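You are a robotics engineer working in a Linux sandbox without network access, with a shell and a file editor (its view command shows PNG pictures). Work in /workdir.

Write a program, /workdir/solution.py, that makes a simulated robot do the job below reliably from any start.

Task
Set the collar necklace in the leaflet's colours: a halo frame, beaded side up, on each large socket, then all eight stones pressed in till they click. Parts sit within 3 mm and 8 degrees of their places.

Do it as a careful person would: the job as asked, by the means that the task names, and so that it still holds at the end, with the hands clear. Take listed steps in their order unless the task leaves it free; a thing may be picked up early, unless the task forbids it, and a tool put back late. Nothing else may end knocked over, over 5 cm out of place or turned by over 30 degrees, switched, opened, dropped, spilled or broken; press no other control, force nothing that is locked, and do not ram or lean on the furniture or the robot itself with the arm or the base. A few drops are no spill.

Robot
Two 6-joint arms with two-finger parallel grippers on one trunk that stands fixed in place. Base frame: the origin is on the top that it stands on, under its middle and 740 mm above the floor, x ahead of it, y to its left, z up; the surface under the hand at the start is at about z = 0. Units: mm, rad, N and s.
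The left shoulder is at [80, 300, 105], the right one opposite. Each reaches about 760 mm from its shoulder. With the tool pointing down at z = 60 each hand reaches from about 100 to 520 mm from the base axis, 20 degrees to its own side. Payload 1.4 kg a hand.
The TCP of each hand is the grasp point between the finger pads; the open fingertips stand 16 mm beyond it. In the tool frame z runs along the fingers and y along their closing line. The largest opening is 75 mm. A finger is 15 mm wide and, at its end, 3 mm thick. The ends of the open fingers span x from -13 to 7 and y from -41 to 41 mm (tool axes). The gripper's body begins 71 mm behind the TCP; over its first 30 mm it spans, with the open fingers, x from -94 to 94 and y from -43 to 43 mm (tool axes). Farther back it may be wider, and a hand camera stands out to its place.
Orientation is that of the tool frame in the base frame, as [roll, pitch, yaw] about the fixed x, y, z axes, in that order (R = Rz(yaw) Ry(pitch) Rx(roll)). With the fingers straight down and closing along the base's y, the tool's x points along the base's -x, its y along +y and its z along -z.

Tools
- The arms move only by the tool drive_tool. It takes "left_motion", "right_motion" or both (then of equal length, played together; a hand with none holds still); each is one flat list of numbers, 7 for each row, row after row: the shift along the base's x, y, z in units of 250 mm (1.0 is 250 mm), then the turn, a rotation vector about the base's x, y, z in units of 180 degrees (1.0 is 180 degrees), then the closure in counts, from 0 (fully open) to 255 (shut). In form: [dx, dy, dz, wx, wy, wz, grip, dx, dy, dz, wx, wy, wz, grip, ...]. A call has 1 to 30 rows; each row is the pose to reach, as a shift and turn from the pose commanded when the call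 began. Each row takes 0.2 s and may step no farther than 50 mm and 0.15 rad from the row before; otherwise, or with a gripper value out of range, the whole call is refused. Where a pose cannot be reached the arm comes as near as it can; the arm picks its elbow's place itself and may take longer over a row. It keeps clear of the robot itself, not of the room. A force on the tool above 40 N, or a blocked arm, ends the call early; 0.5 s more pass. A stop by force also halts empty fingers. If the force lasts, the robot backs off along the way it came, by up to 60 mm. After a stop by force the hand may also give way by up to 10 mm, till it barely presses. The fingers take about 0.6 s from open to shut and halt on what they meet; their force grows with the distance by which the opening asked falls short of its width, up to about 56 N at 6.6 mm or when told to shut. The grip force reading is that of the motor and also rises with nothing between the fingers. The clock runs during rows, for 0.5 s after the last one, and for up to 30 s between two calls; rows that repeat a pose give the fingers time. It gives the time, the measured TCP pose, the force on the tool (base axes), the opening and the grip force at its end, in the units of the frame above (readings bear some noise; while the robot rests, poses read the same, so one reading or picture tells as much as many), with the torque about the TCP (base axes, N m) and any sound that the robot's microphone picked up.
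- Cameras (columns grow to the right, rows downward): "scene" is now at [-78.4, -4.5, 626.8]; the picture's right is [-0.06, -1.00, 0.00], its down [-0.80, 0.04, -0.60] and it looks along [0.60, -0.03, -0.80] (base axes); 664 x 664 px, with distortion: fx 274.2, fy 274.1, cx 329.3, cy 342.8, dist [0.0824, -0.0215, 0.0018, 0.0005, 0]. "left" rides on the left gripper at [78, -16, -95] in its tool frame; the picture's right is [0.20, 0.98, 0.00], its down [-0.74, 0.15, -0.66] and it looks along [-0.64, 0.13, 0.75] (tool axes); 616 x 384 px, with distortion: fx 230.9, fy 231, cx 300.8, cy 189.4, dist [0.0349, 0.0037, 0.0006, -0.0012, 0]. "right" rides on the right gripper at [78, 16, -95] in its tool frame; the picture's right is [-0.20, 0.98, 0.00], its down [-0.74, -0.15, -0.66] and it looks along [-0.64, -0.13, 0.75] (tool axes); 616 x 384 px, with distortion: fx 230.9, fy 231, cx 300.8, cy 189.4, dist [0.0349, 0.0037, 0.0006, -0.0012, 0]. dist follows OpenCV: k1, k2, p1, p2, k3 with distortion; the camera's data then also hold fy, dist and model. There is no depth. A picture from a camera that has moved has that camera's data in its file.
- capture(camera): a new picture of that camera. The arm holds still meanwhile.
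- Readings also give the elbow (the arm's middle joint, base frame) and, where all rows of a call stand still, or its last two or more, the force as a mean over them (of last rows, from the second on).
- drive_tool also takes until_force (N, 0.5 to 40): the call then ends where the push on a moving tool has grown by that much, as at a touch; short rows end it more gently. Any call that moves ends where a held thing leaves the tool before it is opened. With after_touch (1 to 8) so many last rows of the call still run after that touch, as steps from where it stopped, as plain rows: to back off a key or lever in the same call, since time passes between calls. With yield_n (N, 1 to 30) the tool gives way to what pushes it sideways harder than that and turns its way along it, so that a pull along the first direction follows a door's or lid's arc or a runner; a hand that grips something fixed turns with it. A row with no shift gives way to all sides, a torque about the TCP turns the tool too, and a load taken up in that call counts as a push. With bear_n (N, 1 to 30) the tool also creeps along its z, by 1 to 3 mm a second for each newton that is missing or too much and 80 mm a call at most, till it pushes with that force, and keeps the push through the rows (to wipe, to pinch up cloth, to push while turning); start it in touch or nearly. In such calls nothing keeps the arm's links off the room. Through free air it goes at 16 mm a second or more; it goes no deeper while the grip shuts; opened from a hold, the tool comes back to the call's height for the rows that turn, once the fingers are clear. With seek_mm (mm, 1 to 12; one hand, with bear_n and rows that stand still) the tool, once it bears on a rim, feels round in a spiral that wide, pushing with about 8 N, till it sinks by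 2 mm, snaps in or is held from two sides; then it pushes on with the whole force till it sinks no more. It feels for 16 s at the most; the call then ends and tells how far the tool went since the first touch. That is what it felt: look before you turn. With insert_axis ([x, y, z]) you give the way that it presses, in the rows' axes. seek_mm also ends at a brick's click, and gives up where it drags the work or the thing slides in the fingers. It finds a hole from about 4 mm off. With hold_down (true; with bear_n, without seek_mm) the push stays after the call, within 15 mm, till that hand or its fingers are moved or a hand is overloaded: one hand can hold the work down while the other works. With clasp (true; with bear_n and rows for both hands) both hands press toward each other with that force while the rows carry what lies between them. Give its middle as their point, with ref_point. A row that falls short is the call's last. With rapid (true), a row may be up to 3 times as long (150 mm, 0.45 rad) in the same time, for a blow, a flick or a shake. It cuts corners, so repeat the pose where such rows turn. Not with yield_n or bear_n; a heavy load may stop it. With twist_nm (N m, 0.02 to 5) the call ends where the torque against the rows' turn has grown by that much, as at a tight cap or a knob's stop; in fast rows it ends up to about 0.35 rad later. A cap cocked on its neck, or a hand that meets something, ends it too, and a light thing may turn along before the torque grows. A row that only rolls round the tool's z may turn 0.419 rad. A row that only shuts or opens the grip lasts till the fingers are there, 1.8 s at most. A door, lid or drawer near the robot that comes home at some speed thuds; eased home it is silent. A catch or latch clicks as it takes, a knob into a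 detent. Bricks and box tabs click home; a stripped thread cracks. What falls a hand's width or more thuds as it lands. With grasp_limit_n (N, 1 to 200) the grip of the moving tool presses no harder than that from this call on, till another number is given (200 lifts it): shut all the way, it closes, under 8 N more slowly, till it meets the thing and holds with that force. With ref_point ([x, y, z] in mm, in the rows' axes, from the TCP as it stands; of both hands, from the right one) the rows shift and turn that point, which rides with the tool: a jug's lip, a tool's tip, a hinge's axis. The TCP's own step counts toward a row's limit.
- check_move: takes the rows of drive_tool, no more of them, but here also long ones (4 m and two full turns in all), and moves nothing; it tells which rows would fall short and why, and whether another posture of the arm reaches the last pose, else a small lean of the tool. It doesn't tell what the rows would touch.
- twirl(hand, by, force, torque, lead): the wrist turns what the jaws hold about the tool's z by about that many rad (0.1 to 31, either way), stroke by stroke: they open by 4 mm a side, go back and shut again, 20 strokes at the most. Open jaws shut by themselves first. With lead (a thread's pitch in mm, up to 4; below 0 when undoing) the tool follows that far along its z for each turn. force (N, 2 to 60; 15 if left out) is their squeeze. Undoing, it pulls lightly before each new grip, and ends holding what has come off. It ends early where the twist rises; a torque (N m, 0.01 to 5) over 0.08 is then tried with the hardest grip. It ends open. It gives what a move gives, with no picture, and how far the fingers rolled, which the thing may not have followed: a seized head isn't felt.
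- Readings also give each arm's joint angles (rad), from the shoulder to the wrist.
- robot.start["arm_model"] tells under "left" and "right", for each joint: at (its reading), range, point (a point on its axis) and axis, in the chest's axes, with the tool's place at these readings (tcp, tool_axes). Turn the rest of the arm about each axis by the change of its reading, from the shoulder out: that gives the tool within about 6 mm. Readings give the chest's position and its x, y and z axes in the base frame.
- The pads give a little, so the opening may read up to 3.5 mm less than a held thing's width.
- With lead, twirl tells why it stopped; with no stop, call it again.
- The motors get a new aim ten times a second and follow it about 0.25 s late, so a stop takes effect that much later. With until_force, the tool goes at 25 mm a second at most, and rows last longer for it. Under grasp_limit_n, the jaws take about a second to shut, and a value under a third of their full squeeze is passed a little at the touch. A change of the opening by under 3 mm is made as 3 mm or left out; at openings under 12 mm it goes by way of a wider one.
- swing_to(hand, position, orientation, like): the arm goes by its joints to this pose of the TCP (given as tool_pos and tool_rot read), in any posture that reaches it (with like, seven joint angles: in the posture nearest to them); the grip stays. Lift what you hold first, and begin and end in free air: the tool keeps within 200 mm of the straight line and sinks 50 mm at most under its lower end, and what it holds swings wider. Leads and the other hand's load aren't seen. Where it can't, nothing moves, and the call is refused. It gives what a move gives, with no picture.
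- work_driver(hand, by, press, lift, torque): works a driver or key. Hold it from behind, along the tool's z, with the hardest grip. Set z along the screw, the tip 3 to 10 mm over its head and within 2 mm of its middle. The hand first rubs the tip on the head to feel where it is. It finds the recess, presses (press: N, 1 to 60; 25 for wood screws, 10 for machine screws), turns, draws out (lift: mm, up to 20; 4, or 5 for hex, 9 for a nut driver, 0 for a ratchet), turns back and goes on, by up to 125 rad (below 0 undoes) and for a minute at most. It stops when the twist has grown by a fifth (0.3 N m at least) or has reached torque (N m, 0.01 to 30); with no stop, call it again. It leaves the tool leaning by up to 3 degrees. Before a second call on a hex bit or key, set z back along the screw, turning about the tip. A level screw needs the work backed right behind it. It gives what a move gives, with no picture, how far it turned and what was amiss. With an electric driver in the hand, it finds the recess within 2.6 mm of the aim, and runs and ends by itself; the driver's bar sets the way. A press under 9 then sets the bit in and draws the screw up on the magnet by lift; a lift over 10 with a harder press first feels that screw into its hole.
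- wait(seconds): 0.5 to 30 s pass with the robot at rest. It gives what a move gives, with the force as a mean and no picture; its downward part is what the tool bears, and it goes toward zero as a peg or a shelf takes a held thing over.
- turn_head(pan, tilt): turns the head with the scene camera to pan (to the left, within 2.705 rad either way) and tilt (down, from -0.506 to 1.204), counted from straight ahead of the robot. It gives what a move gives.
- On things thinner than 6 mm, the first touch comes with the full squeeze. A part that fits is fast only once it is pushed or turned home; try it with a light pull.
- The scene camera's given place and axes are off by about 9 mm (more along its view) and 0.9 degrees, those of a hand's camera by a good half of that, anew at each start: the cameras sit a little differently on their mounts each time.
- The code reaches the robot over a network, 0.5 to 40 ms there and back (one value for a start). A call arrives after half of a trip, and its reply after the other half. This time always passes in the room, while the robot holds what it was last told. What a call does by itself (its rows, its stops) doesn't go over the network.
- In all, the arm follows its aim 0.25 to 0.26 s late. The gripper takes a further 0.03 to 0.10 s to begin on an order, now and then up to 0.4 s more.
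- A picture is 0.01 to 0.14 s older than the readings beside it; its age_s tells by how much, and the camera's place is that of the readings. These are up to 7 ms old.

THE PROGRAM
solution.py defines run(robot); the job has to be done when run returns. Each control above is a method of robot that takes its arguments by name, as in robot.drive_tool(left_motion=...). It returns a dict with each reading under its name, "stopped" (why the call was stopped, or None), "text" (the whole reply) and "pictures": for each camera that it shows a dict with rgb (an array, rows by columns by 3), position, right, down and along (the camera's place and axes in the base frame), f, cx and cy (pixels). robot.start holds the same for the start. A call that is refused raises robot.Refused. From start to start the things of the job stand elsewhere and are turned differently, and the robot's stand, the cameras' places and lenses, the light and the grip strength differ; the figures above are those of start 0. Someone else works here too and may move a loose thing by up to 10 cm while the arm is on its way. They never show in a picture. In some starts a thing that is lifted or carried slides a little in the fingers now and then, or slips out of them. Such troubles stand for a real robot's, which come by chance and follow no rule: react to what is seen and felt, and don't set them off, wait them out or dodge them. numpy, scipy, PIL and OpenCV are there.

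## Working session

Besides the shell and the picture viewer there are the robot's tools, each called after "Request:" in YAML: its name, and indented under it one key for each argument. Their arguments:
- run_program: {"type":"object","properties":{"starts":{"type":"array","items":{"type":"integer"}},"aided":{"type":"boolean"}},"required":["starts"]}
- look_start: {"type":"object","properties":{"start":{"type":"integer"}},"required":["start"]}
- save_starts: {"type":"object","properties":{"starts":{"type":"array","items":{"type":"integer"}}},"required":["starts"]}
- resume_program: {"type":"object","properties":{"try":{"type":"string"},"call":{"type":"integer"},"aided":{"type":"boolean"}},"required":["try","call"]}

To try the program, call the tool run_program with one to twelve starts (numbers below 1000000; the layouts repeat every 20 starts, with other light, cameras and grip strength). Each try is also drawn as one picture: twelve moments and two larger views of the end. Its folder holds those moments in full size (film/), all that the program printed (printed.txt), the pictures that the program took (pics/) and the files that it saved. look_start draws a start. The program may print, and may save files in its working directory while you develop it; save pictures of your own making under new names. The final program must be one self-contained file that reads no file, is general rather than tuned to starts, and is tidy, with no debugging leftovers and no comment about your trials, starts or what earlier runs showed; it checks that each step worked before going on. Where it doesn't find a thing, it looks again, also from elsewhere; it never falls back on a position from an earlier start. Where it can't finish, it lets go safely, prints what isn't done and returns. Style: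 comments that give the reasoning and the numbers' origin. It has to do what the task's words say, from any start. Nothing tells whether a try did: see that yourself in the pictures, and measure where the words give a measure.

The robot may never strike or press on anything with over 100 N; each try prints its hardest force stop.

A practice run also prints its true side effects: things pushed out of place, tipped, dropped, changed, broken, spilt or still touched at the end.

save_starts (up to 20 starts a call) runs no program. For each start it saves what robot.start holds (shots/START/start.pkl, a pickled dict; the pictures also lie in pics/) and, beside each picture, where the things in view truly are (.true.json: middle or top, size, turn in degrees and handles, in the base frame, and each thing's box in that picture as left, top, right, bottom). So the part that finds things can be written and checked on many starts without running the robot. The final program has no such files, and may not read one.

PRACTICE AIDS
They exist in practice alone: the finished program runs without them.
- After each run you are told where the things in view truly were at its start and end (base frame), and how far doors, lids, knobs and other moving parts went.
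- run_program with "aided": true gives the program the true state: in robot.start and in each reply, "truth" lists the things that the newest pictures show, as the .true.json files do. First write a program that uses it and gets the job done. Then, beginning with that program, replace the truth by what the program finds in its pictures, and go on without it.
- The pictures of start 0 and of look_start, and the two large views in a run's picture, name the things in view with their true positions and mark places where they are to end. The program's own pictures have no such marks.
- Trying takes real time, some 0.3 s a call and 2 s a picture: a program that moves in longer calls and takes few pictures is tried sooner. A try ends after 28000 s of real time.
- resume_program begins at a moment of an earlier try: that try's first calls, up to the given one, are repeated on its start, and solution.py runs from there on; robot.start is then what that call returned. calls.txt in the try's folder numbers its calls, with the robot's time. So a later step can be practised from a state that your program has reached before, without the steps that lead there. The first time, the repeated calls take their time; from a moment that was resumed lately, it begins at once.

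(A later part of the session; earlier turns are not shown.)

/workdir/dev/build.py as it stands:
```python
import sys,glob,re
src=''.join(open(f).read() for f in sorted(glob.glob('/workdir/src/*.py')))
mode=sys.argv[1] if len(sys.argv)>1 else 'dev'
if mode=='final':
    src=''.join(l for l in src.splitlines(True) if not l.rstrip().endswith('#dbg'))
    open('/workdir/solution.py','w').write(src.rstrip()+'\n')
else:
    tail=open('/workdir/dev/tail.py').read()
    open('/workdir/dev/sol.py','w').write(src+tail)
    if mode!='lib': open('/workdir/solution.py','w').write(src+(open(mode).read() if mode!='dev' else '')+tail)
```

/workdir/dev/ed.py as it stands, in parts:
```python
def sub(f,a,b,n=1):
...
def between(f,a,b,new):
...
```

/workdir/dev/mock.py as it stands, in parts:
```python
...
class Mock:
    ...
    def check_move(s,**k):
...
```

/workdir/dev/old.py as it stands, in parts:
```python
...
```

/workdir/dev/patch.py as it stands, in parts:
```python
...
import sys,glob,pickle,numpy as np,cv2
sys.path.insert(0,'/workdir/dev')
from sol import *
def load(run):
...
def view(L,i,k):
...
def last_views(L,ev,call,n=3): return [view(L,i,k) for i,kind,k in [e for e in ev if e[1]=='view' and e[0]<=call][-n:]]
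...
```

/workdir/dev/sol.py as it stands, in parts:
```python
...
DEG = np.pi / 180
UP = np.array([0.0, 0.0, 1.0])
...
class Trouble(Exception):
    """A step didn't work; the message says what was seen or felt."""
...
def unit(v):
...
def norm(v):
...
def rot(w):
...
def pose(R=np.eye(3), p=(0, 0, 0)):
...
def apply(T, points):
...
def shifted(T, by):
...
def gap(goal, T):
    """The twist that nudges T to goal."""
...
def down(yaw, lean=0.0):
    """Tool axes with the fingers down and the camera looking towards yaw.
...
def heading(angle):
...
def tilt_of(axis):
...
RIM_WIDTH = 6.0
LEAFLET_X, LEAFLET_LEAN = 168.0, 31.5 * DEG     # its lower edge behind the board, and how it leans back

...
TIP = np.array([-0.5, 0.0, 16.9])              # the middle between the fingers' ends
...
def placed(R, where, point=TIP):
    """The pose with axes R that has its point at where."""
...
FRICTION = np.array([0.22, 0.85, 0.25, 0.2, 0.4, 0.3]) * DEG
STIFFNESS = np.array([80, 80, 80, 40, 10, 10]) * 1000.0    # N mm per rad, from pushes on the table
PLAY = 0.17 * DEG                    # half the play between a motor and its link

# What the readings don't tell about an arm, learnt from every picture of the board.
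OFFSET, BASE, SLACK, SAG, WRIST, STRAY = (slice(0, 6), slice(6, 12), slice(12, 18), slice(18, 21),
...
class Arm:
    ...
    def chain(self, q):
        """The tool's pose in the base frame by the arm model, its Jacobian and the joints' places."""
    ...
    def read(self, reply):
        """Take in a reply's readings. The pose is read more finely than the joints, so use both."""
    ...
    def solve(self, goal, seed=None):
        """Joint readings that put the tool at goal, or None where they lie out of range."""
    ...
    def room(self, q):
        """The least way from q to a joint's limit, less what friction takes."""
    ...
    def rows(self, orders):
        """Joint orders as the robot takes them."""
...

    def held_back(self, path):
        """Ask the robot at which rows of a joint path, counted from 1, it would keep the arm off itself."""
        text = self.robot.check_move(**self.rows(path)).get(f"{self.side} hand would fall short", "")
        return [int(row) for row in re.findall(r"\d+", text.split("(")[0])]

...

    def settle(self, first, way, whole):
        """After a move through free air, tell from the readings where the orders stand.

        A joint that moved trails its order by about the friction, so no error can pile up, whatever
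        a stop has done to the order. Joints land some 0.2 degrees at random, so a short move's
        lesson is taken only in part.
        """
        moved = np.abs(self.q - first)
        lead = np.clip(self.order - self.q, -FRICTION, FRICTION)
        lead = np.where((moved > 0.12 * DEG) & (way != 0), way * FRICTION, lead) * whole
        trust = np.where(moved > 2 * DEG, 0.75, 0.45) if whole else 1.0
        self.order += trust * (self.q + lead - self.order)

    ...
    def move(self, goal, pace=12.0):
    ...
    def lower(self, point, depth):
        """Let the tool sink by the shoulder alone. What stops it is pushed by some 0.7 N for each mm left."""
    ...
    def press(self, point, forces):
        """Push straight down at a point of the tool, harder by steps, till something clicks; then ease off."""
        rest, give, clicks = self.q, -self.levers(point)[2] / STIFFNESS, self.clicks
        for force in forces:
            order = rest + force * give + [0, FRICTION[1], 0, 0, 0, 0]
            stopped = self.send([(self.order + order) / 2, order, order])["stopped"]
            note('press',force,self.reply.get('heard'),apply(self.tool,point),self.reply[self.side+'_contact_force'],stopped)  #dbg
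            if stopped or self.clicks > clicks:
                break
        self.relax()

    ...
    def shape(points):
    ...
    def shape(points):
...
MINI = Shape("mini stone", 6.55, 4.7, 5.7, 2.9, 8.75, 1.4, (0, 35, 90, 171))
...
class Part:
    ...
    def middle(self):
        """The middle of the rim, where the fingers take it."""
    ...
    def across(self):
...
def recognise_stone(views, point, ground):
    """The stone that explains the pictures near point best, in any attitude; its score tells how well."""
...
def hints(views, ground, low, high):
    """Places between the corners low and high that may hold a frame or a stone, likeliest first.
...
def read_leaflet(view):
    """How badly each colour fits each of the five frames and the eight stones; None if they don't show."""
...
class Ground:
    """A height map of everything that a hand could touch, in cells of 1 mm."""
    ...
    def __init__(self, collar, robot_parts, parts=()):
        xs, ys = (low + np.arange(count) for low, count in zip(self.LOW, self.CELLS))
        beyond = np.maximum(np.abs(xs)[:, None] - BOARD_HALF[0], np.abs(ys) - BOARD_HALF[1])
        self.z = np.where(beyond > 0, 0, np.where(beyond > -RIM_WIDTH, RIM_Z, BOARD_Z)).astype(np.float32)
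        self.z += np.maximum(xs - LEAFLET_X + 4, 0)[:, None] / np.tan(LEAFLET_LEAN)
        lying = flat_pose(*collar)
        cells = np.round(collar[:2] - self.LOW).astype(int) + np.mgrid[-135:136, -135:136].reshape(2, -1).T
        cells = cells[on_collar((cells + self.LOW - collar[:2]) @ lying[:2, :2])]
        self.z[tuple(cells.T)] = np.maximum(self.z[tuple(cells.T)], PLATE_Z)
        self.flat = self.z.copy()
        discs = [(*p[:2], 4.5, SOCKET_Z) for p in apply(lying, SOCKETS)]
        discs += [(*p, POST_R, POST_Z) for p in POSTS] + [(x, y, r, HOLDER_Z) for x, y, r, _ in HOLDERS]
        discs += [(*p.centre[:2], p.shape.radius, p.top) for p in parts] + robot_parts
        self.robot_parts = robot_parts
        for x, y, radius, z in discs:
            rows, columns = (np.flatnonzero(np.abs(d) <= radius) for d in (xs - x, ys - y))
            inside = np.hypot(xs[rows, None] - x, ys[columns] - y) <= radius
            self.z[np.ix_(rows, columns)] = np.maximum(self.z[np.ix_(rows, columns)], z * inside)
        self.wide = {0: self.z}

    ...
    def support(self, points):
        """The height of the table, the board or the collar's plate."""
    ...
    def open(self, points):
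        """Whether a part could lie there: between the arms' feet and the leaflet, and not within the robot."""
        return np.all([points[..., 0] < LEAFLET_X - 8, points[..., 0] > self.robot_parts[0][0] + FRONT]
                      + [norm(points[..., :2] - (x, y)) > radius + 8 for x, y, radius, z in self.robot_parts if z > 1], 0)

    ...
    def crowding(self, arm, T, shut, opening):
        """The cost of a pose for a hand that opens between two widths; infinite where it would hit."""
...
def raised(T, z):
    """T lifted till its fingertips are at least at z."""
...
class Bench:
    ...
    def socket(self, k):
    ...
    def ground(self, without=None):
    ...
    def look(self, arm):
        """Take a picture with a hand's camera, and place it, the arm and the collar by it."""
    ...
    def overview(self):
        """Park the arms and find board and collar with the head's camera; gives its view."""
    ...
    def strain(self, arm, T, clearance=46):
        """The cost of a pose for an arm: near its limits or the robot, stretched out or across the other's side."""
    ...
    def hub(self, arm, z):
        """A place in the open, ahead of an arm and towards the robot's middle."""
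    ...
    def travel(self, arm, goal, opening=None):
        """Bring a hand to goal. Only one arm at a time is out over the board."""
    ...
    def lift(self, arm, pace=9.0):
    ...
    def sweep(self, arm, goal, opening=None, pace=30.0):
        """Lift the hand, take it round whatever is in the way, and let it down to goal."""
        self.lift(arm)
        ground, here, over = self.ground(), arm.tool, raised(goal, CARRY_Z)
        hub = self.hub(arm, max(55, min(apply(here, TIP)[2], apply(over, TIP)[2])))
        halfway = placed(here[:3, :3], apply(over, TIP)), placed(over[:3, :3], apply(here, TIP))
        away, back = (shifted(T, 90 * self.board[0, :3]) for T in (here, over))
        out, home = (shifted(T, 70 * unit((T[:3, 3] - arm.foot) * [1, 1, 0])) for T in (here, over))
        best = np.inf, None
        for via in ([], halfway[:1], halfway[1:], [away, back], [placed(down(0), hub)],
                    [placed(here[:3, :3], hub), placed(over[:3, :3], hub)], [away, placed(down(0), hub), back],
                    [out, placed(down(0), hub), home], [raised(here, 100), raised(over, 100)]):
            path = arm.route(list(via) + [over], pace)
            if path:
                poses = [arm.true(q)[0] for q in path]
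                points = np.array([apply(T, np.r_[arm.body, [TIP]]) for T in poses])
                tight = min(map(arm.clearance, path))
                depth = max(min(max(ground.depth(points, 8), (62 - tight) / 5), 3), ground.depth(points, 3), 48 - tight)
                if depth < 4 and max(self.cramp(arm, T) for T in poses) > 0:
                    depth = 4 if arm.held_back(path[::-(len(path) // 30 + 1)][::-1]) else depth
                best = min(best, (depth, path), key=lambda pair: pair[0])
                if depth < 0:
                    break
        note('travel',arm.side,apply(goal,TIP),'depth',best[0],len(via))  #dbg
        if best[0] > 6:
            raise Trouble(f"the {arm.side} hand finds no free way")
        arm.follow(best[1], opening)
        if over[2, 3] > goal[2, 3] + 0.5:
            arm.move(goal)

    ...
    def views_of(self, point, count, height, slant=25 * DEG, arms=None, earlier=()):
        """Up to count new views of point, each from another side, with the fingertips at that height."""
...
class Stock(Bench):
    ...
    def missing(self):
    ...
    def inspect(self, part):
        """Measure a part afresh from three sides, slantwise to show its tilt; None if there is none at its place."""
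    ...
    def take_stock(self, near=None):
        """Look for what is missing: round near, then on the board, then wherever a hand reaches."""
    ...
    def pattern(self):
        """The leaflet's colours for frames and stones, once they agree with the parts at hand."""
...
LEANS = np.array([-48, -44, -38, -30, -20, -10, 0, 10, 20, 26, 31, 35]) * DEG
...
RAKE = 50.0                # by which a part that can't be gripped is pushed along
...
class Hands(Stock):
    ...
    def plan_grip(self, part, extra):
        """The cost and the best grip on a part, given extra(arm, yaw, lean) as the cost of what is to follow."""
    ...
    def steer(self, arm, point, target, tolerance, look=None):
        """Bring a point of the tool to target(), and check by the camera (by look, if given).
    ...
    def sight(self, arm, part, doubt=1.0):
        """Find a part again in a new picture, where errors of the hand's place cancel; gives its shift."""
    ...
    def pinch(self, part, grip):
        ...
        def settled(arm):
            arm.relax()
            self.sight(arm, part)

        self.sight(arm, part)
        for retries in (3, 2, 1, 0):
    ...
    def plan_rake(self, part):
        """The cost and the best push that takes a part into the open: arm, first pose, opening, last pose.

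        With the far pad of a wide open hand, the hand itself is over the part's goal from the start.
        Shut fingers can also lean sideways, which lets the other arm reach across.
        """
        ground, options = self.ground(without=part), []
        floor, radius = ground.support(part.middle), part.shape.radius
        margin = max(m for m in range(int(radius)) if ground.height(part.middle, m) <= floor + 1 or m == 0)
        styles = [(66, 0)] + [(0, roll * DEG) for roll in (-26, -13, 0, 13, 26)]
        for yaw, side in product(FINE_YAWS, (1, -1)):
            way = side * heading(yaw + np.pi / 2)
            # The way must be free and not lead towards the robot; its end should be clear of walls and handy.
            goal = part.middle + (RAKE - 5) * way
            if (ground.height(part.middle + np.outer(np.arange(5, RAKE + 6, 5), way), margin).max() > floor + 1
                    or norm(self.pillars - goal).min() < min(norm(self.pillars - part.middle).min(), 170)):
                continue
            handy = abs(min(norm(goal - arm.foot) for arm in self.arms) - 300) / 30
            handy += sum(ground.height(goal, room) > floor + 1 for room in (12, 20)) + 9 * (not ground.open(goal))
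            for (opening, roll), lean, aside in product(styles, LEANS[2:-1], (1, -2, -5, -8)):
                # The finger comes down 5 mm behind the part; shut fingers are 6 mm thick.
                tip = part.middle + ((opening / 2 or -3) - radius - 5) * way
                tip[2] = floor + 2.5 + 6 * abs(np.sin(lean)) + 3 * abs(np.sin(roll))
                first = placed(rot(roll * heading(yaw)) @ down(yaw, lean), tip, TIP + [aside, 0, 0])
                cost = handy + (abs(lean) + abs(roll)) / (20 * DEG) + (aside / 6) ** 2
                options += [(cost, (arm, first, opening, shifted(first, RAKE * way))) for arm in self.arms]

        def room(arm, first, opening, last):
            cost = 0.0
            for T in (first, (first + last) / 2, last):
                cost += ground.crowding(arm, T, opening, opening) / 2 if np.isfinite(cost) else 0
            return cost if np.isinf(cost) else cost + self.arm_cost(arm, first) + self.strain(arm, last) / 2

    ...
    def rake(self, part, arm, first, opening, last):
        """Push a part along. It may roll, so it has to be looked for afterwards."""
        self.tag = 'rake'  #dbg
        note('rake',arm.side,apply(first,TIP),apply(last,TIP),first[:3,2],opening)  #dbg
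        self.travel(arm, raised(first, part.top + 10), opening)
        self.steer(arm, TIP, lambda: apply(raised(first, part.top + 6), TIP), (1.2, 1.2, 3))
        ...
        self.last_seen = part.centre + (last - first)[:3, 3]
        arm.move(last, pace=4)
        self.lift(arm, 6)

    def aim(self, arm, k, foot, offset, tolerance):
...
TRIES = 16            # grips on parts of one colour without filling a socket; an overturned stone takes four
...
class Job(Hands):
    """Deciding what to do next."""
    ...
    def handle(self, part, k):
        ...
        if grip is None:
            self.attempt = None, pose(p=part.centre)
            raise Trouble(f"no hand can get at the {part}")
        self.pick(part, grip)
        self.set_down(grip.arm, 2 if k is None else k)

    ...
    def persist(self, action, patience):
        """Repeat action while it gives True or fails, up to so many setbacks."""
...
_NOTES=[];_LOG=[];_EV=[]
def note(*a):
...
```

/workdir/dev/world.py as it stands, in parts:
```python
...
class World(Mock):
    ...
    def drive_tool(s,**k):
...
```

```bash
cd /workdir && python3 - <<'E'
import sys;sys.path.insert(0,'/workdir/dev')
from ed import *
sub(M,'LEAFLET_X, LEAFLET_LEAN = 168.0, 31.5 * DEG ','LEAFLET_X, LEAFLET_LEAN = 174.0, 28.5 * DEG ')
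sub(G,'np.maximum(xs - LEAFLET_X + 4, 0)','np.maximum(xs - LEAFLET_X + 1, 0)')
sub(G,'points[..., 0] < LEAFLET_X - 8,','points[..., 0] < LEAFLET_X - 3,')
between(A,'    def held_back(self, path):','    def settle(self','''    def held_back(self, orders):
        """Ask the robot at which of these orders, counted from 1, it would keep the arm off itself."""
        text = self.robot.check_move(**self.rows(orders)).get(f"{self.side} hand would fall short", "")
        return [int(row) for row in re.findall(r"\\d+", text.split("(")[0])]

    def send(self, orders, opening=None, **options):
        """Send rows given as joint orders; gives why the robot ended them early, if it did."""
        if opening is not None:
            self.grip = int(round(255 * (1 - opening / 75)))
        steps = [self.order]
        for order in orders:
            # A row may span 50 mm and 0.15 rad; a longer one is cut up.
            stride = gap(self.chain(order)[0], self.chain(steps[-1])[0])
            count = int(max(norm(stride[:3]) / 42, norm(stride[3:]) / 0.13)) + 1
            steps += list(np.linspace(steps[-1], order, count + 1)[1:])
        for first in range(1, len(steps), 30):
            batch = steps[first:first + 30]
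            self.read(self.robot.drive_tool(**self.rows(batch), **options))
            # A row that falls short is the call's last. After that, as after a stop by force or by a
            # blocked arm, the robot counts from where the arm is.
            ended = self.reply["stopped"] or any("out of reach" in key for key in self.reply) and HELD_BACK
            self.order = self.q.copy() if ended == HELD_BACK or "now the measured" in str(ended) else batch[-1]
            if ended:
                return ended
        return None

    def ways(self, path):
        """The way in which each joint turns along a path, or has turned last."""
        way = np.sign(np.diff(np.r_[[self.q], path], axis=0).round(5)) * (np.abs(path - self.q).max(0) > 0.03 * DEG)
        for i in range(1, len(way)):
            way[i] = np.where(way[i], way[i], way[i - 1])
        return way

    def leading(self, path):
        """The orders that take the joints along path: each is ahead of its joint by the friction."""
        return list(path + self.ways(path) * FRICTION)

    def follow(self, path, opening=None):
        first, way, orders = self.q, self.ways(path)[-1], self.leading(path)
        ended = self.send(orders + orders[-1:], opening)
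        short = norm(gap(self.chain(path[-1])[0], self.chain(self.q)[0])[:3])
        self.settle(first, way, not ended and short < 15)
        if ended not in (None, HELD_BACK) or short >= 15:
            raise Trouble(f"the {self.side} hand ends {short:.0f} mm short of its goal; {ended or 'it lags'}")

''')
sub(A,'''PLAY = 0.17 * DEG                    # half the play between a motor and its link
''','''PLAY = 0.17 * DEG                    # half the play between a motor and its link
HELD_BACK = "the robot keeps it off itself"
''')
sub(A,'''stopped = self.send([(self.order + order) / 2, order, order])["stopped"]''','''stopped = self.send([(self.order + order) / 2, order, order])''')
sub(N,'''                    depth = 4 if arm.held_back(path[::-(len(path) // 30 + 1)][::-1]) else depth
''','''                    # The sooner the robot would hold the arm back, the worse.
                    orders = arm.leading(path)
                    orders = orders[:1] + orders[::-(len(path) // 29 + 1)][::-1]
                    depth = max([depth] + [5 - row / len(orders) for row in arm.held_back(orders)])
''')
sub(H,'''        self.sight(arm, part)
        for retries in (3, 2, 1, 0):
''','''        # Let go on a ledge, a stone may fall off it.
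        ledge = np.ptp(self.ground().support(part.hull)) > 3
        self.sight(arm, part)
        for retries in reversed(range(1 if ledge else 4)):
''')
sub(J,'''            self.attempt = None, pose(p=part.centre)
''','''            self.attempt = None, pose(p=part.centre)
            self.tries[part.colour] += 3
''')
E
python3 dev/build.py lib && cat > /tmp/t3.py <<'E'
import sys;sys.path.insert(0,'/workdir/dev')
from patch import *
st,L,ev=load('039_start317')
vs=last_views(L,ev,703,5);g=Ground(vs[-1].collar,[(-267,102,55,700)])
h=hints(vs,g,np.array([27,-77]),np.array([257,153]))[1]
for sc,p in h[:8]:
    s=recognise_stone(vs,p,g);print(round(sc,2),p,s,s and (s.centre,round(tilt_of(s.axis)/DEG),round(s.score,2)))
vs=last_views(L,ev,711,3);s=recognise_stone(vs,np.array([165,38,7.]),g);print(s,s.centre,s.axis,s.score)
import sol
for r in ('039_start317','038_start288','036_start280'):
    st,L,ev=load(r);lf=[e for e in ev if e[1]=='view' and e[2]['tag']=='leaflet'][0];R=read_leaflet(view(L,lf[0],lf[2]));print(sol._NOTES[-1][:60],[min(m,key=m.get) for m in R])
E
python3 /tmp/t3.py
```

```text
1.23 [61.  2. 15.] white mini stone (array([60.47,  1.44, 16.75]), 0, np.float64(0.59))
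0.81 [160.   36.5   7. ] overturned large stone (array([166.67,  38.42,   5.58]), 154, np.float64(0.35))
0.42 [89.5 21.5 15. ] overturned mini stone (array([89.5 , 20.97, 13.55]), 113, np.float64(-0.33))
0.37 [ 91. -25.  15.] white mini stone (array([ 96.36, -24.27,  14.55]), 90, np.float64(-0.53))
0.26 [155.5 105.5   7. ] white mini stone (array([156.65, 104.53,   6.55]), 90, np.float64(-0.56))
0.26 [157. 137.   7.] overturned mini stone (array([153.88, 134.32,   3.98]), 135, np.float64(-0.44))
0.25 [136.   81.5  15. ] white mini stone (array([132.88,  82.56,  14.93]), 97, np.float64(-0.25))
0.25 [157.  120.5   7. ] white mini stone (array([154.23, 121.25,   6.55]), 90, np.float64(-0.68))
overturned large stone [166.79  38.39   5.51] [ 0.42  0.04 -0.91] 0.3974720967160832
[0] leaflet [  87.5  -134.75    0.  ] 0.21 0.55 [-1.05 -0.01 ['gold', 'black', 'gold', 'black', 'gold', 'teal', 'pink', 'purple', 'pink', 'teal', 'white', 'red', 'white']
[0] leaflet [  91.25 -135.5     0.  ] 0.21 0.52 [-0.98 -0.01 ['gold', 'black', 'gold', 'black', 'gold', 'teal', 'pink', 'purple', 'pink', 'teal', 'white', 'red', 'white']
[0] leaflet [  88.25 -134.      0.  ] 0.21 0.55 [-1.04 -0.   ['gold', 'black', 'gold', 'black', 'gold', 'teal', 'pink', 'purple', 'pink', 'teal', 'white', 'red', 'white']
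```

```bash
cd /workdir && cat dev/mock.py | head -70; ls dev; grep -n "rake?\|grip red\|inspect red" runs/039_start337/notes.txt | head
```

```text
# kinematics-only stand-in for the robot: blank pictures, exact joints
import sys;sys.path.insert(0,'/workdir/dev')
import sol,pickle,json,glob,copy,time
from sol import *
from old import truth as true_parts
class Mock:
    class Refused(Exception): pass
    def __init__(s,layout):
        s.start=pickle.load(open(f'/workdir/shots/{layout}/start.pkl','rb'));s.layout=layout
        T={}
        for f in glob.glob(f'/workdir/shots/{layout}/pics/*.true.json'):
            for t in json.load(open(f))['things']: T[(t['name'],tuple(t['centre']))]=t
        s.start['truth']=list(T.values());s.calls=0;s.arms={};s.t=0;s.heard=None
        s.state={k:v for k,v in s.start.items() if k not in('pictures','truth','arm_model')}
    def bind(s,arm): s.arms[arm.side]=arm;arm.mock_order=arm.order.copy();arm.mock_q=arm.q.copy()
    def contact(s,a,q): return q
    def grip(s,a,w): return w
    def drive_tool(s,**k):
        s.calls+=1;s.heard=None
        for h,a in s.arms.items():
            rows=k.get(h+'_motion')
            if rows is None: continue
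            rows=np.reshape(rows,(-1,7));assert 1<=len(rows)<=30,len(rows);s.t+=.2*len(rows)+.5
            T0=a.chain(a.mock_order)[0];q=a.mock_order.copy();last=T0
            for r in rows:
                G=nudge(T0,np.r_[r[:3]*250,r[3:6]*np.pi]);d=gap(G,last);assert norm(d[:3])<=50 and norm(d[3:])<=.15,d;last=G
                for _ in range(6):
                    T,J,_=a.chain(q);q=q+np.linalg.lstsq(J,gap(G,T),rcond=None)[0]
                if (q<a.limits[:,0]).any() or (q>a.limits[:,1]).any(): print('LIMIT',h,q/DEG)
                a.mock_q=s.contact(a,np.clip(a.mock_q,q-FRICTION,q+FRICTION))
            a.mock_order=q;T=a.chain(a.mock_q)[0]
            s.state[h+'_tool_pos']=T[:3,3];s.state[h+'_tool_rot']=Rotation.from_matrix(T[:3,:3]).as_euler('xyz');s.state[h+'_joint angles']=np.insert(a.mock_q,2,0)
            s.state[h+'_grip_width']=s.grip(a,75*(1-rows[-1,6]/255))
        return {**s.state,'stopped':None,**({'heard':s.heard} if s.heard else {})}
    def check_move(s,**k):
        s.calls+=1;s.checks=getattr(s,'checks',0)+1;assert all(len(v)<=210 for v in k.values());return {'text':'ok'}
    def capture(s,camera):
        s.calls+=1;return {'pictures':{camera:s.start['pictures'][camera]}}
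def install(m):
    init=sol.Arm.__dict__.get('_init') or sol.Arm.__init__;sol.Arm._init=init
    def f(self,*a): init(self,*a);m.bind(self)
    sol.Arm.__init__=f
    def loc(arm,view,collar,doubt): view.placed=True;return collar
    sol.locate=loc
bm.py
brief.py
build.py
calls.py
cmd.py
data.py
ed.py
err1.py
err2.py
exp1.py
exp10.py
exp11.py
exp12.py
exp13.py
exp2.py
exp3.py
exp4.py
exp5.py
exp6.py
exp7.py
exp8.py
exp9.py
exp_head.py
fing.py
fing2.py
fing3.py
fing4.py
fing5.py
fol.py
hb.py
insp.py
kin0.py
kp.py
lf.py
lib0.py
mkdata.py
mock.py
model1.py
model2.py
mont.py
moved.py
near.py
offs.py
old.py
patch.py
pic.py
picks.py
relax.py
replay.py
sol.py
steerlog.py
studs.py
sv.py
tail.py
tiltg.py
tr.py
tru.py
vc.py
why.py
world.py
441:[1048] inspect red mini stone [-153.97 -104.15    8.46] -> ('red mini stone', array([-153.67, -104.33,    9.01]), 39, 0.46)
443:[1048] grip red mini stone inf None
445:[1081] rake? inf inf
452:[1108] inspect red mini stone [-153.67 -104.33    9.01] -> ('red mini stone', array([-153.73, -104.31,    9.22]), 40, 0.47)
454:[1108] grip red mini stone inf None
456:[1140] rake? inf inf
521:[1297] inspect red mini stone [-153.73 -104.31    9.22] -> ('red mini stone', array([-153.93, -103.93,    8.3 ]), 25, 0.49)
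524:[1305] grip red mini stone inf None
525:[1364] rake? inf inf
531:[1385] inspect red mini stone [-153.93 -103.93    8.3 ] -> ('red mini stone', array([-154.01, -104.07,    8.68]), 24, 0.53)
```

```bash
cd /workdir && cat dev/exp13.py | head -50; cat dev/kp.py | head -40; python3 dev/patch.py 039_start337 1048,-154,-104,7 1297,-154,-104,7; python3 dev/pic.py 039_start337 full 1048 1297 && cp /tmp/a.png /tmp/b.png;  python3 dev/patch.py 039_start337 1048,-154,-104,7; python3 - <<'E'
import cv2,numpy as np
a=cv2.imread('/tmp/a.png');b=cv2.imread('/tmp/b.png');a=np.pad(a,((0,0),(0,b.shape[1]-a.shape[1]),(0,0)));cv2.imwrite('/tmp/a.png',np.vstack([b,a]))
E
```

```text
def run(robot):
    job=Job(robot);job.overview();rng=np.random.default_rng(1);out=[]
    for n in range(72):
        arm=job.arms[n//36];s=1 if arm.side=='left' else -1
        T=placed(down(-s*rng.uniform(0,1)),np.array([-40,40*s,68.])+rng.normal(size=3)*[40,40,0])
        if np.isinf(job.strain(arm,T)): continue
        job.travel(arm,T,29)
        arm.move(shifted(arm.tool,-8*UP),pace=5)
        seq=[];rec=lambda k:seq.append((k,arm.q.copy(),arm.order.copy(),arm.reply['time_s'],arm.tool[:3,3]))
        rec('move')
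        for k in range(1+n%3):
            arm.trim(TIP,rng.normal(size=3)*[1,1,1.2]);rec('trim')
        arm.send([arm.q]*2);rec('relax')
        if n%2:
            arm.send([arm.order]*8,19,grasp_limit_n=6);rec('close')
        else:
            arm.send([arm.order]*8,0,grasp_limit_n=6);rec('shut')
        arm.set_fingers(29);rec('open')
        out.append(seq)
    _pk.dump(out,open('seq.pkl','wb'))
exec(open('/workdir/dev/exp_head.py').read())
class Rb: pass
st,L=pickle.load(open('runs/005_start7/log.pkl','rb'))
rb=Rb();rb.start=st;A=Arm(rb,'right')
E=[];T=[]
for t,r in L:
    if t=='go' and r['cmd'][3][0]=='j':
        q=np.array(r['right_joint angles'])[J];Jm=A.fk(q)[2];Jm[:3]/=1000
        T.append(Jm.T@np.r_[r['right_contact_force'],r['right_wrist_torque']]);E.append(r['cmd'][1]-q)
E=np.array(E);T=np.array(T)
for j in range(6):
    s=slice(32*j,32*j+32);c=np.polyfit(E[s,j],-T[s,j],1);print(j,c,np.std(np.polyval(c,E[s,j])+T[s,j]).round(3),np.degrees(E[s,j]))
    print('     ',-T[s,j])
m=st['arm_model']['right'];print(A.fk(np.array([0,0,np.pi/2,np.pi/2,np.pi/2,0]))[2])
```

View /tmp/a.png

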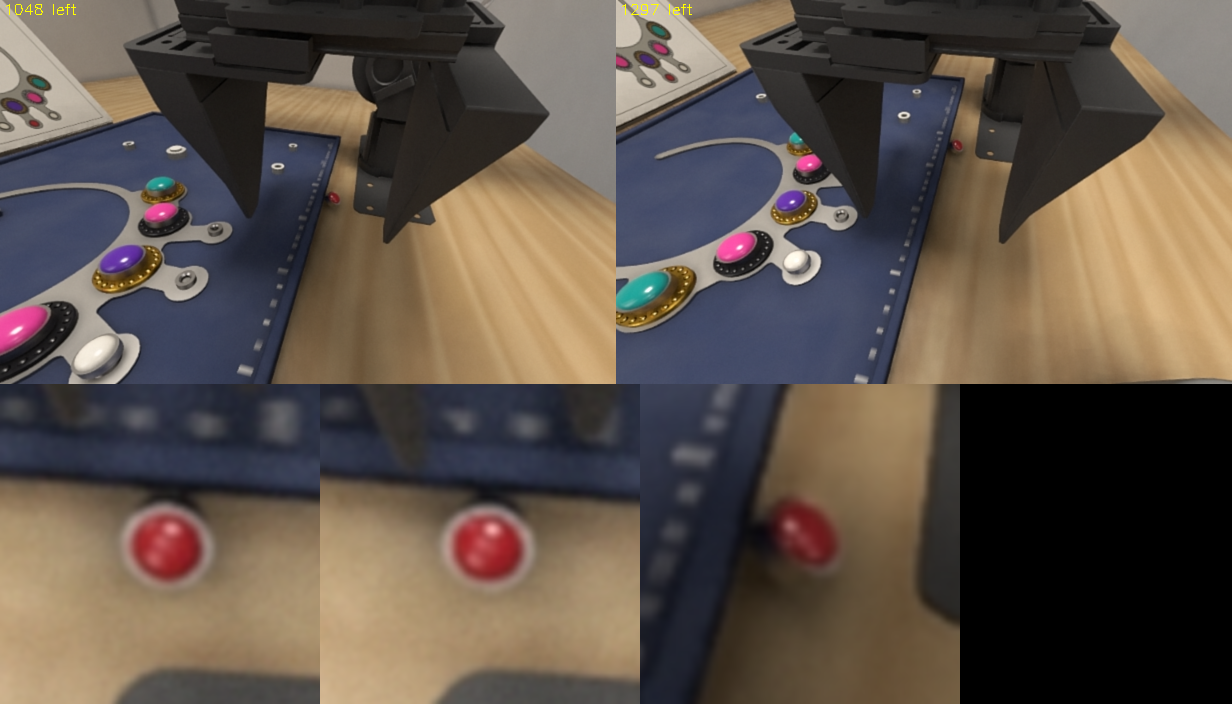

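```bash
cd /workdir && cat dev/build.py && cat > dev/exp14.py <<'E'
def run(robot):
    job=Job(robot);job.overview()
    for arm in job.arms: job.views_of(job.socket(2),3,55,arms=[arm]);job.views_of(np.array([-120,-60,10.]),2,45,arms=[arm])
    part=Part(MINI,'red',np.array([-153.8,-104.3,8.0]),np.array([-.57,0,.82]))
    g=job.ground()
    for arm in job.arms[::-1]:
        job.travel(arm,placed(down(0),job.hub(arm,70)),0)
        out=[]
        for name,tip0 in (('top',part.middle*[1,1,0]+[0,0,11.]),('behind',part.middle*[1,1,0]+[0,-11.5,5.])):
          for yaw,lean,roll,aside in product(range(-180,180,10),(-38,-30,-20,-10,0,10,20,30),(-26,-13,0,13,26),(4,0,-4)):
            R=rot(roll*DEG*heading(yaw*DEG))@down(yaw*DEG,lean*DEG)
            T=placed(R,tip0+(3*abs(np.sin(lean*DEG)))*UP,TIP+[aside,0,0])
            c=g.crowding(arm,T,0,0)
            if np.isfinite(c):
                s=job.strain(arm,T)
                if np.isfinite(s): out.append((name,c+s,yaw,lean,roll,aside,T))
        for name in ('top','behind'):
            o=[x for x in out if x[0]==name];note(arm.side,name,len(o))
            idx=job.rng.permutation(len(o))[:150];ok=[]
            for i in idx:
                T=o[i][-1];inward=unit(min((job.pillars-T[:3,3])*[1,1,0],key=norm))
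                path=[arm.solve(x) for x in (placed(down(0),job.hub(arm,90)),raised(T,60),T,shifted(T,-5*UP),shifted(T,4*inward-5*UP))]
                if any(q is None for q in path): continue
                path=[(arm.q+path[0])/2,path[0],(path[0]+path[1])/2,*path[1:]]
                hb=arm.held_back(path);ok.append((sum(k not in hb for k in (5,6,7)),o[i][1:6],hb))
            ok.sort(key=lambda x:(-x[0],x[1][0]));note('counts',Counter(x[0] for x in ok))
            for x in ok[:10]: note(x[0],np.round(x[1],1),x[2])
E
python3 dev/build.py dev/exp14.py
```

```text
import sys,glob,re
src=''.join(open(f).read() for f in sorted(glob.glob('/workdir/src/*.py')))
mode=sys.argv[1] if len(sys.argv)>1 else 'dev'
if mode=='final':
    src=''.join(l for l in src.splitlines(True) if not l.rstrip().endswith('#dbg'))
    open('/workdir/solution.py','w').write(src.rstrip()+'\n')
else:
    tail=open('/workdir/dev/tail.py').read()
    open('/workdir/dev/sol.py','w').write(src+tail)
    if mode!='lib': open('/workdir/solution.py','w').write(src+(open(mode).read() if mode!='dev' else '')+tail)
```

Request:
run_program:
  starts: [337]
  aided: true

```text
start 337: the program ran to its end; ended at 117 s after 552 calls; force stops 0; side effects: none; picture: runs/040_start337/film.png
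truly, at the start (base frame, mm): gold halo frame middle [287.0, 33.0, 17.0], turned -90.0 degrees; black halo frame middle [287.0, 89.0, 17.0], turned -90.0 degrees; gold halo frame middle [287.0, -293.0, 17.0], turned -90.0 degrees; black halo frame middle [287.0, -237.0, 17.0], turned -90.0 degrees; gold halo frame middle [231.0, 89.0, 17.0], turned -90.0 degrees; teal snap stone middle [337.0, -302.0, 15.0], turned 149.0 degrees; pink snap stone middle [269.0, -22.0, 15.0], turned 65.0 degrees; purple snap stone middle [410.0, -64.0, 19.0], turned 59.0 degrees; pink snap stone middle [131.0, -101.0, 15.0], turned -96.0 degrees; teal snap stone middle [197.0, -130.0, 17.0], turned 40.0 degrees; white mini snap middle [217.0, -83.0, 15.0], turned 120.0 degrees; red mini snap middle [114.0, -207.0, 5.0], turned 65.0 degrees; white mini snap middle [291.0, -149.0, 14.0], turned 31.0 degrees; necklace leaflet middle [537.0, -102.0, 133.0], turned -90.0 degrees; necklace project board middle [267.0, -102.0, 9.0], turned -90.0 degrees; collar necklace middle [263.0, -102.0, 11.0], turned -90.0 degrees
truly, at the end (base frame, mm): gold halo frame middle [287.0, 33.0, 17.0], turned -90.0 degrees; black halo frame middle [287.0, 89.0, 17.0], turned -90.0 degrees; gold halo frame middle [287.0, -293.0, 17.0], turned -90.0 degrees; black halo frame middle [287.0, -237.0, 17.0], turned -90.0 degrees; gold halo frame middle [231.0, 89.0, 17.0], turned -90.0 degrees; teal snap stone middle [337.0, -302.0, 15.0], turned 149.0 degrees; pink snap stone middle [269.0, -22.0, 15.0], turned 65.0 degrees; purple snap stone middle [410.0, -64.0, 19.0], turned 59.0 degrees; pink snap stone middle [131.0, -101.0, 15.0], turned -96.0 degrees; teal snap stone middle [197.0, -130.0,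 17.0], turned 40.0 degrees; white mini snap middle [217.0, -83.0, 15.0], turned 120.0 degrees; red mini snap middle [114.0, -207.0, 5.0], turned 65.0 degrees; white mini snap middle [291.0, -149.0, 14.0], turned 31.0 degrees; collar necklace middle [263.0, -102.0, 11.0], turned -90.0 degrees; necklace project board middle [267.0, -102.0, 9.0], turned -90.0 degrees; necklace leaflet middle [537.0, -102.0, 133.0], turned -90.0 degrees
calls 552 real s 116 cpu 38
```

```bash
cd /workdir; grep -v travel runs/040_start337/notes.txt
```

```text
[61] right top 745
[204] counts Counter({3: 85, 0: 56, 2: 2})
[204] 3 [  0.9  10.   20.  -26.   -4. ] []
[204] 3 [  0.9 -10.   20.  -26.   -4. ] []
[204] 3 [  1. 100.  20.  26.   4.] []
[204] 3 [  1.1 110.   20.   26.   -4. ] []
[204] 3 [  1.3 120.   30.   13.   -4. ] []
[204] 3 [  1.3 110.   10.   26.    4. ] []
[204] 3 [ 1.3 90.  20.  26.   4. ] []
[204] 3 [  1.4   0.   20.  -13.   -4. ] []
[204] 3 [  1.5 -50.  -10.  -26.   -4. ] []
[204] 3 [  1.5 130.   30.   26.   -4. ] []
[204] right behind 168
[336] counts Counter({0: 109, 2: 11, 3: 9, 1: 3})
[336] 3 [  3.8 110.   20.   26.    4. ] []
[336] 3 [  5.3 100.   30.   13.   -4. ] []
[336] 3 [  6.3 120.   10.   26.    4. ] []
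[336] 3 [  7. -40. -10. -26.  -4.] []
[336] 3 [  7.5 100.   10.   26.    4. ] []
[336] 3 [  8. 100.  10.  26.   0.] []
[336] 3 [  8.1 110.   10.   26.    4. ] []
[336] 3 [ 10.4 140.  -30.   13.    4. ] []
[336] 3 [ 11.1 130.  -20.   13.    4. ] []
[336] 2 [  3.9 100.   20.   13.    4. ] [7]
[340] left top 247
[477] counts Counter({0: 137})
[477] 0 [  2.7 -40.  -10.  -26.   -4. ] [5, 6, 7]
[477] 0 [  2.7 -30.    0.  -26.   -4. ] [5, 6, 7]
[477] 0 [  2.7 -80.  -38.  -26.   -4. ] [5, 6, 7]
[477] 0 [  2.8 -20.   10.  -26.   -4. ] [5, 6, 7]
[477] 0 [  2.8 -50.  -10.  -26.   -4. ] [5, 6, 7]
[477] 0 [  2.8 -20.   20.  -26.   -4. ] [5, 6, 7]
[477] 0 [  2.8 -10.   10.  -26.   -4. ] [5, 6, 7]
[477] 0 [  2.8 -70.  -30.  -26.   -4. ] [5, 6, 7]
[477] 0 [  2.8 -80.  -38.  -26.    4. ] [5, 6, 7]
[477] 0 [  2.9   0.   20.  -26.   -4. ] [5, 6, 7]
[477] left behind 80
[552] counts Counter({0: 75})
[552] 0 [  4.2 -30.  -20.  -13.   -4. ] [5, 6, 7]
[552] 0 [  4.2   0.  -10.  -26.   -4. ] [5, 6, 7]
[552] 0 [  4.4  10.  -10.  -26.   -4. ] [5, 6, 7]
[552] 0 [  4.5 -10.  -10.  -13.   -4. ] [5, 6, 7]
[552] 0 [  4.5 -40.  -20.  -13.   -4. ] [5, 6, 7]
[552] 0 [  4.5 -50.  -20.  -13.   -4. ] [5, 6, 7]
[552] 0 [  4.8 -40.  -30.  -26.   -4. ] [5, 6, 7]
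[552] 0 [  5.5 -30.  -20.  -26.   -4. ] [5, 6, 7]
[552] 0 [  5.5 -10.  -10.  -26.   -4. ] [5, 6, 7]
[552] 0 [  5.6 -20.  -10.  -26.   -4. ] [5, 6, 7]
```

```bash
cd /workdir && cat > dev/exp15.py <<'E'
def run(robot):
    job=Job(robot);job.overview();arm=job.arms[1]
    job.views_of(job.socket(2),3,55,arms=[arm]);job.views_of(np.array([-120,-60,10.]),2,45,arms=[arm])
    part=Part(MINI,'red',np.array([-153.8,-104.3,8.0]),np.array([-.57,0,.82]))
    def tr(): return [(t['centre'],t.get('tilt')) for t in robot.truth if 'red' in t['name']]
    for n in range(4):
        p=job.inspect(part)
        if p is None:
            p=job.inspect(replace(part,centre=part.centre+[0,15,0]))
            if p is None: break
        part=p;job.loose=[part]
        note('at',part.centre,tilt_of(part.axis)/DEG,tr())
        c,g=job.plan_grip(part,lambda *a:0);note('grip',c)
        if c<9: break
        way=unit(np.array([-.08,1,0]))
        R=rot(-13*DEG*heading(0))@down(0,10*DEG);pt=TIP+[-2,0,0]
        top=part.middle*[1,1,0]+part.top*UP-1.5*way
        job.travel(arm,placed(R,top+10*UP,pt),0)
        job.steer(arm,pt,lambda:top+2*UP,(1.2,1.2,1.2))
        arm.lower(pt,5.5);job.look(arm);note('on',apply(arm.tool,pt)-top,tr())
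        arm.move(placed(R,top+30*way-3*UP,pt),pace=3);job.look(arm);note('end',apply(arm.tool,pt)-top,tr())
        job.lift(arm,6);job.look(arm);note('up',tr())
        part=replace(part,centre=np.r_[np.array(tr()[0][0][:2])-[267,-102],8])
E
python3 dev/build.py dev/exp15.py
```

```text
(no output)
```

Request:
run_program:
  starts: [337,317]
  aided: true

```text
start 337: the program ran to its end; ended at 226 s after 251 calls; force stops 0; side effects: none; picture: runs/041_start337/film.png
truly, at the start (base frame, mm): gold halo frame middle [287.0, 33.0, 17.0], turned -90.0 degrees; black halo frame middle [287.0, 89.0, 17.0], turned -90.0 degrees; gold halo frame middle [287.0, -293.0, 17.0], turned -90.0 degrees; black halo frame middle [287.0, -237.0, 17.0], turned -90.0 degrees; gold halo frame middle [231.0, 89.0, 17.0], turned -90.0 degrees; teal snap stone middle [337.0, -302.0, 15.0], turned 149.0 degrees; pink snap stone middle [269.0, -22.0, 15.0], turned 65.0 degrees; purple snap stone middle [410.0, -64.0, 19.0], turned 59.0 degrees; pink snap stone middle [131.0, -101.0, 15.0], turned -96.0 degrees; teal snap stone middle [197.0, -130.0, 17.0], turned 40.0 degrees; white mini snap middle [217.0, -83.0, 15.0], turned 120.0 degrees; red mini snap middle [114.0, -207.0, 5.0], turned 65.0 degrees; white mini snap middle [291.0, -149.0, 14.0], turned 31.0 degrees; necklace leaflet middle [537.0, -102.0, 133.0], turned -90.0 degrees; necklace project board middle [267.0, -102.0, 9.0], turned -90.0 degrees; collar necklace middle [263.0, -102.0, 11.0], turned -90.0 degrees
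truly, at the end (base frame, mm): gold halo frame middle [287.0, 33.0, 17.0], turned -90.0 degrees; black halo frame middle [287.0, 89.0, 17.0], turned -90.0 degrees; gold halo frame middle [287.0, -293.0, 17.0], turned -90.0 degrees; black halo frame middle [287.0, -237.0, 17.0], turned -90.0 degrees; gold halo frame middle [231.0, 89.0, 17.0], turned -90.0 degrees; teal snap stone middle [337.0, -302.0, 15.0], turned 149.0 degrees; pink snap stone middle [269.0, -22.0, 15.0], turned 65.0 degrees; purple snap stone middle [410.0, -64.0, 19.0], turned 59.0 degrees; pink snap stone middle [131.0, -101.0, 15.0], turned -96.0 degrees; teal snap stone middle [197.0, -130.0, 17.0], turned 40.0 degrees; white mini snap middle [217.0, -83.0, 15.0], turned 120.0 degrees; red mini snap middle [95.0, -175.0, 5.0], turned 130.0 degrees; white mini snap middle [291.0, -149.0, 14.0], turned 31.0 degrees; collar necklace middle [263.0, -102.0, 11.0], turned -90.0 degrees; necklace project board middle [267.0, -102.0, 9.0], turned -90.0 degrees; necklace leaflet middle [537.0, -102.0, 133.0], turned -90.0 degrees
calls 251 real s 107 cpu 32

start 317: the program ran to its end; ended at 142 s after 155 calls; force stops 0; side effects: none; picture: runs/041_start317/film.png
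truly, at the start (base frame, mm): gold halo frame middle [287.0, 33.0, 17.0], turned -90.0 degrees; black halo frame middle [287.0, 89.0, 17.0], turned -90.0 degrees; gold halo frame middle [287.0, -293.0, 17.0], turned -90.0 degrees; black halo frame middle [287.0, -237.0, 17.0], turned -90.0 degrees; gold halo frame middle [231.0, 89.0, 17.0], turned -90.0 degrees; teal snap stone middle [337.0, -302.0, 15.0], turned 149.0 degrees; pink snap stone middle [269.0, -22.0, 15.0], turned 65.0 degrees; purple snap stone middle [410.0, -64.0, 19.0], turned 59.0 degrees; pink snap stone middle [131.0, -101.0, 15.0], turned -96.0 degrees; teal snap stone middle [197.0, -130.0, 17.0], turned 40.0 degrees; white mini snap middle [217.0, -83.0, 15.0], turned 120.0 degrees; red mini snap middle [114.0, -207.0, 5.0], turned 65.0 degrees; necklace leaflet middle [537.0, -102.0, 133.0], turned -90.0 degrees; necklace project board middle [267.0, -102.0, 9.0], turned -90.0 degrees; collar necklace middle [263.0, -102.0, 11.0], turned -90.0 degrees
truly, at the end (base frame, mm): gold halo frame middle [287.0, 33.0, 17.0], turned -90.0 degrees; black halo frame middle [287.0, 89.0, 17.0], turned -90.0 degrees; gold halo frame middle [287.0, -293.0, 17.0], turned -90.0 degrees; black halo frame middle [287.0, -237.0, 17.0], turned -90.0 degrees; gold halo frame middle [231.0, 89.0, 17.0], turned -90.0 degrees; teal snap stone middle [337.0, -302.0, 15.0], turned 149.0 degrees; pink snap stone middle [269.0, -22.0, 15.0], turned 65.0 degrees; purple snap stone middle [410.0, -64.0, 19.0], turned 59.0 degrees; pink snap stone middle [131.0, -101.0, 15.0], turned -96.0 degrees; teal snap stone middle [197.0, -130.0, 17.0], turned 40.0 degrees; white mini snap middle [217.0, -83.0, 15.0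], turned 120.0 degrees; red mini snap middle [100.0, -183.0, 5.0], turned 104.0 degrees; white mini snap middle [291.0, -149.0, 14.0], turned 31.0 degrees; collar necklace middle [263.0, -102.0, 11.0], turned -90.0 degrees; necklace project board middle [267.0, -102.0, 9.0], turned -90.0 degrees; necklace leaflet middle [537.0, -102.0, 133.0], turned -90.0 degrees
calls 155 real s 67 cpu 20
```

```bash
cd /workdir && grep -hv "travel\|steer" runs/041_*/notes.txt | cut -c1-170
```

```text
[52] inspect red mini stone [-153.8 -104.3    8. ] -> ('red mini stone', array([-154.07, -104.44,    8.66]), 39, 0.58)
[52] at [-154.07 -104.44    8.66] 39.05 [([114.0, -207.0, 5.0], 35)]
[52] grip red mini stone inf None
[52] grip inf
[71] on [-3.85 -7.87 -4.5 ] [([113.0, -208.0, 5.0], 34)]
[73] end [-5.88 24.12 -1.9 ] [([100.0, -183.0, 5.0], 33)]
[75] up [([100.0, -183.0, 5.0], 34)]
[117] inspect red mini stone [-167.  -81.    8.] -> ('red mini stone', array([-168.05,  -79.88,    7.97]), 35, 0.49)
[117] at [-168.05  -79.88    7.97] 35.00 [([100.0, -183.0, 5.0], 34)]
[155] grip red mini stone 7.07 ('right', 15, 10, 1.0, 1.4, 9)
[155] grip 7.07
[60] inspect red mini stone [-153.8 -104.3    8. ] -> ('red mini stone', array([-153.66, -104.21,    8.32]), 38, 0.47)
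[60] at [-153.66 -104.21    8.32] 38.07 [([114.0, -207.0, 5.0], 35)]
[60] grip red mini stone inf None
[60] grip inf
[82] on [-3.7  -7.11 -1.49] [([109.0, -208.0, 5.0], 35)]
[84] end [-3.82 27.41 -4.86] [([95.0, -180.0, 5.0], 34)]
[86] up [([95.0, -180.0, 5.0], 34)]
[136] inspect red mini stone [-172.  -78.    8.] -> ('red mini stone', array([-171.18,  -78.19,    7.96]), 35, 0.23)
[136] at [-171.18  -78.19    7.96] 35.00 [([95.0, -180.0, 5.0], 34)]
[188] grip red mini stone 9.51 ('right', 85, 20, 1.2, 2.4, 9)
[188] grip 9.51
[198] on [-2.91 -1.23  0.49] [([93.0, -180.0, 5.0], 35)]
[200] end [-3.63 27.83 -4.38] [([95.0, -175.0, 5.0], 34)]
[202] up [([95.0, -175.0, 5.0], 34)]
[231] inspect red mini stone [-172.  -73.    8.] -> ('red mini stone', array([-171.7 ,  -71.82,    8.75]), 36, 0.33)
[251] pale 0.10 [111.95  90.79  67.96]
[251] inspect red mini stone [-172.  -58.    8.] -> ('white mini stone', array([-171.31,  -60.43,    6.55]), 90, -0.62)
```

```bash
cd /workdir && python3 - <<'E'
import sys;sys.path.insert(0,'/workdir/dev')
from ed import *
sub(H,'''        Shut fingers can also lean sideways, which lets the other arm reach across.
''','''        Shut fingers can also lean sideways, which lets the other arm reach across, and where
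        there is no room behind the part they begin high on its flank.
''')
sub(H,'''        styles = [(66, 0)] + [(0, roll * DEG) for roll in (-26, -13, 0, 13, 26)]
''','''        styles = [(66, 0, 5)] + [(0, roll * DEG, behind) for roll in (-26, -13, 0, 13, 26) for behind in (5, -1, -4)]
''')
between(H,'            for (opening, roll), lean, aside in product(styles','        def room(arm','''            for (opening, roll, behind), lean, aside in product(styles, LEANS[2:-1], (1, -2, -5, -8)):
                # Shut fingers are 6 mm thick. Leaning, their tips' corners hang lower than their middle.
                tip = part.middle + ((opening / 2 or -3) - radius - behind) * way
                tip[2] = floor + 2.5 + 6 * abs(np.sin(lean)) + 3 * abs(np.sin(roll))
                low = placed(rot(roll * heading(yaw)) @ down(yaw, lean), tip, TIP + [aside, 0, 0])
                first = raised(low, part.top - 3 - behind / 2) if behind < 0 else low
                cost = handy + (abs(lean) + abs(roll)) / (20 * DEG) + (aside / 6) ** 2 + (5 - behind) / 2.5
                options += [(cost, (arm, first, opening, shifted(low, RAKE * way))) for arm in self.arms]

''')
sub(H,'''        arm.move(last, pace=4)
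        self.lift(arm, 6)
''','''        arm.move(shifted(last, 0.8 * (first - last)[:3, 3] * [1, 1, 0]), pace=3)
        arm.move(last, pace=4)
        self.lift(arm, 6)
''')
E
cat > dev/exp16.py <<'E'
def run(robot):
    job=Job(robot);job.overview()
    job.take_stock();job.unfound=sum(job.missing.values());job.colours=job.pattern()
    def nt():
        r=[p for p in job.loose if p.colour=='red' or p.colour is None]
        if r and r[0].centre[0]<-135 and job.tries['red']<TRIES: return r[0],6
        return None,None
    job.next_task=nt;job.wanted=lambda:[]
    h=job.handle
    def handle(p,k):
        try: h(p,k)
        finally: note('truth',[(t['centre'],t.get('tilt')) for t in robot.truth if 'red' in t['name']])
    job.handle=handle
    job.persist(job.step,6);job.persist(job.retire,3)
E
python3 dev/build.py dev/exp16.py
```

```text
(no output)
```

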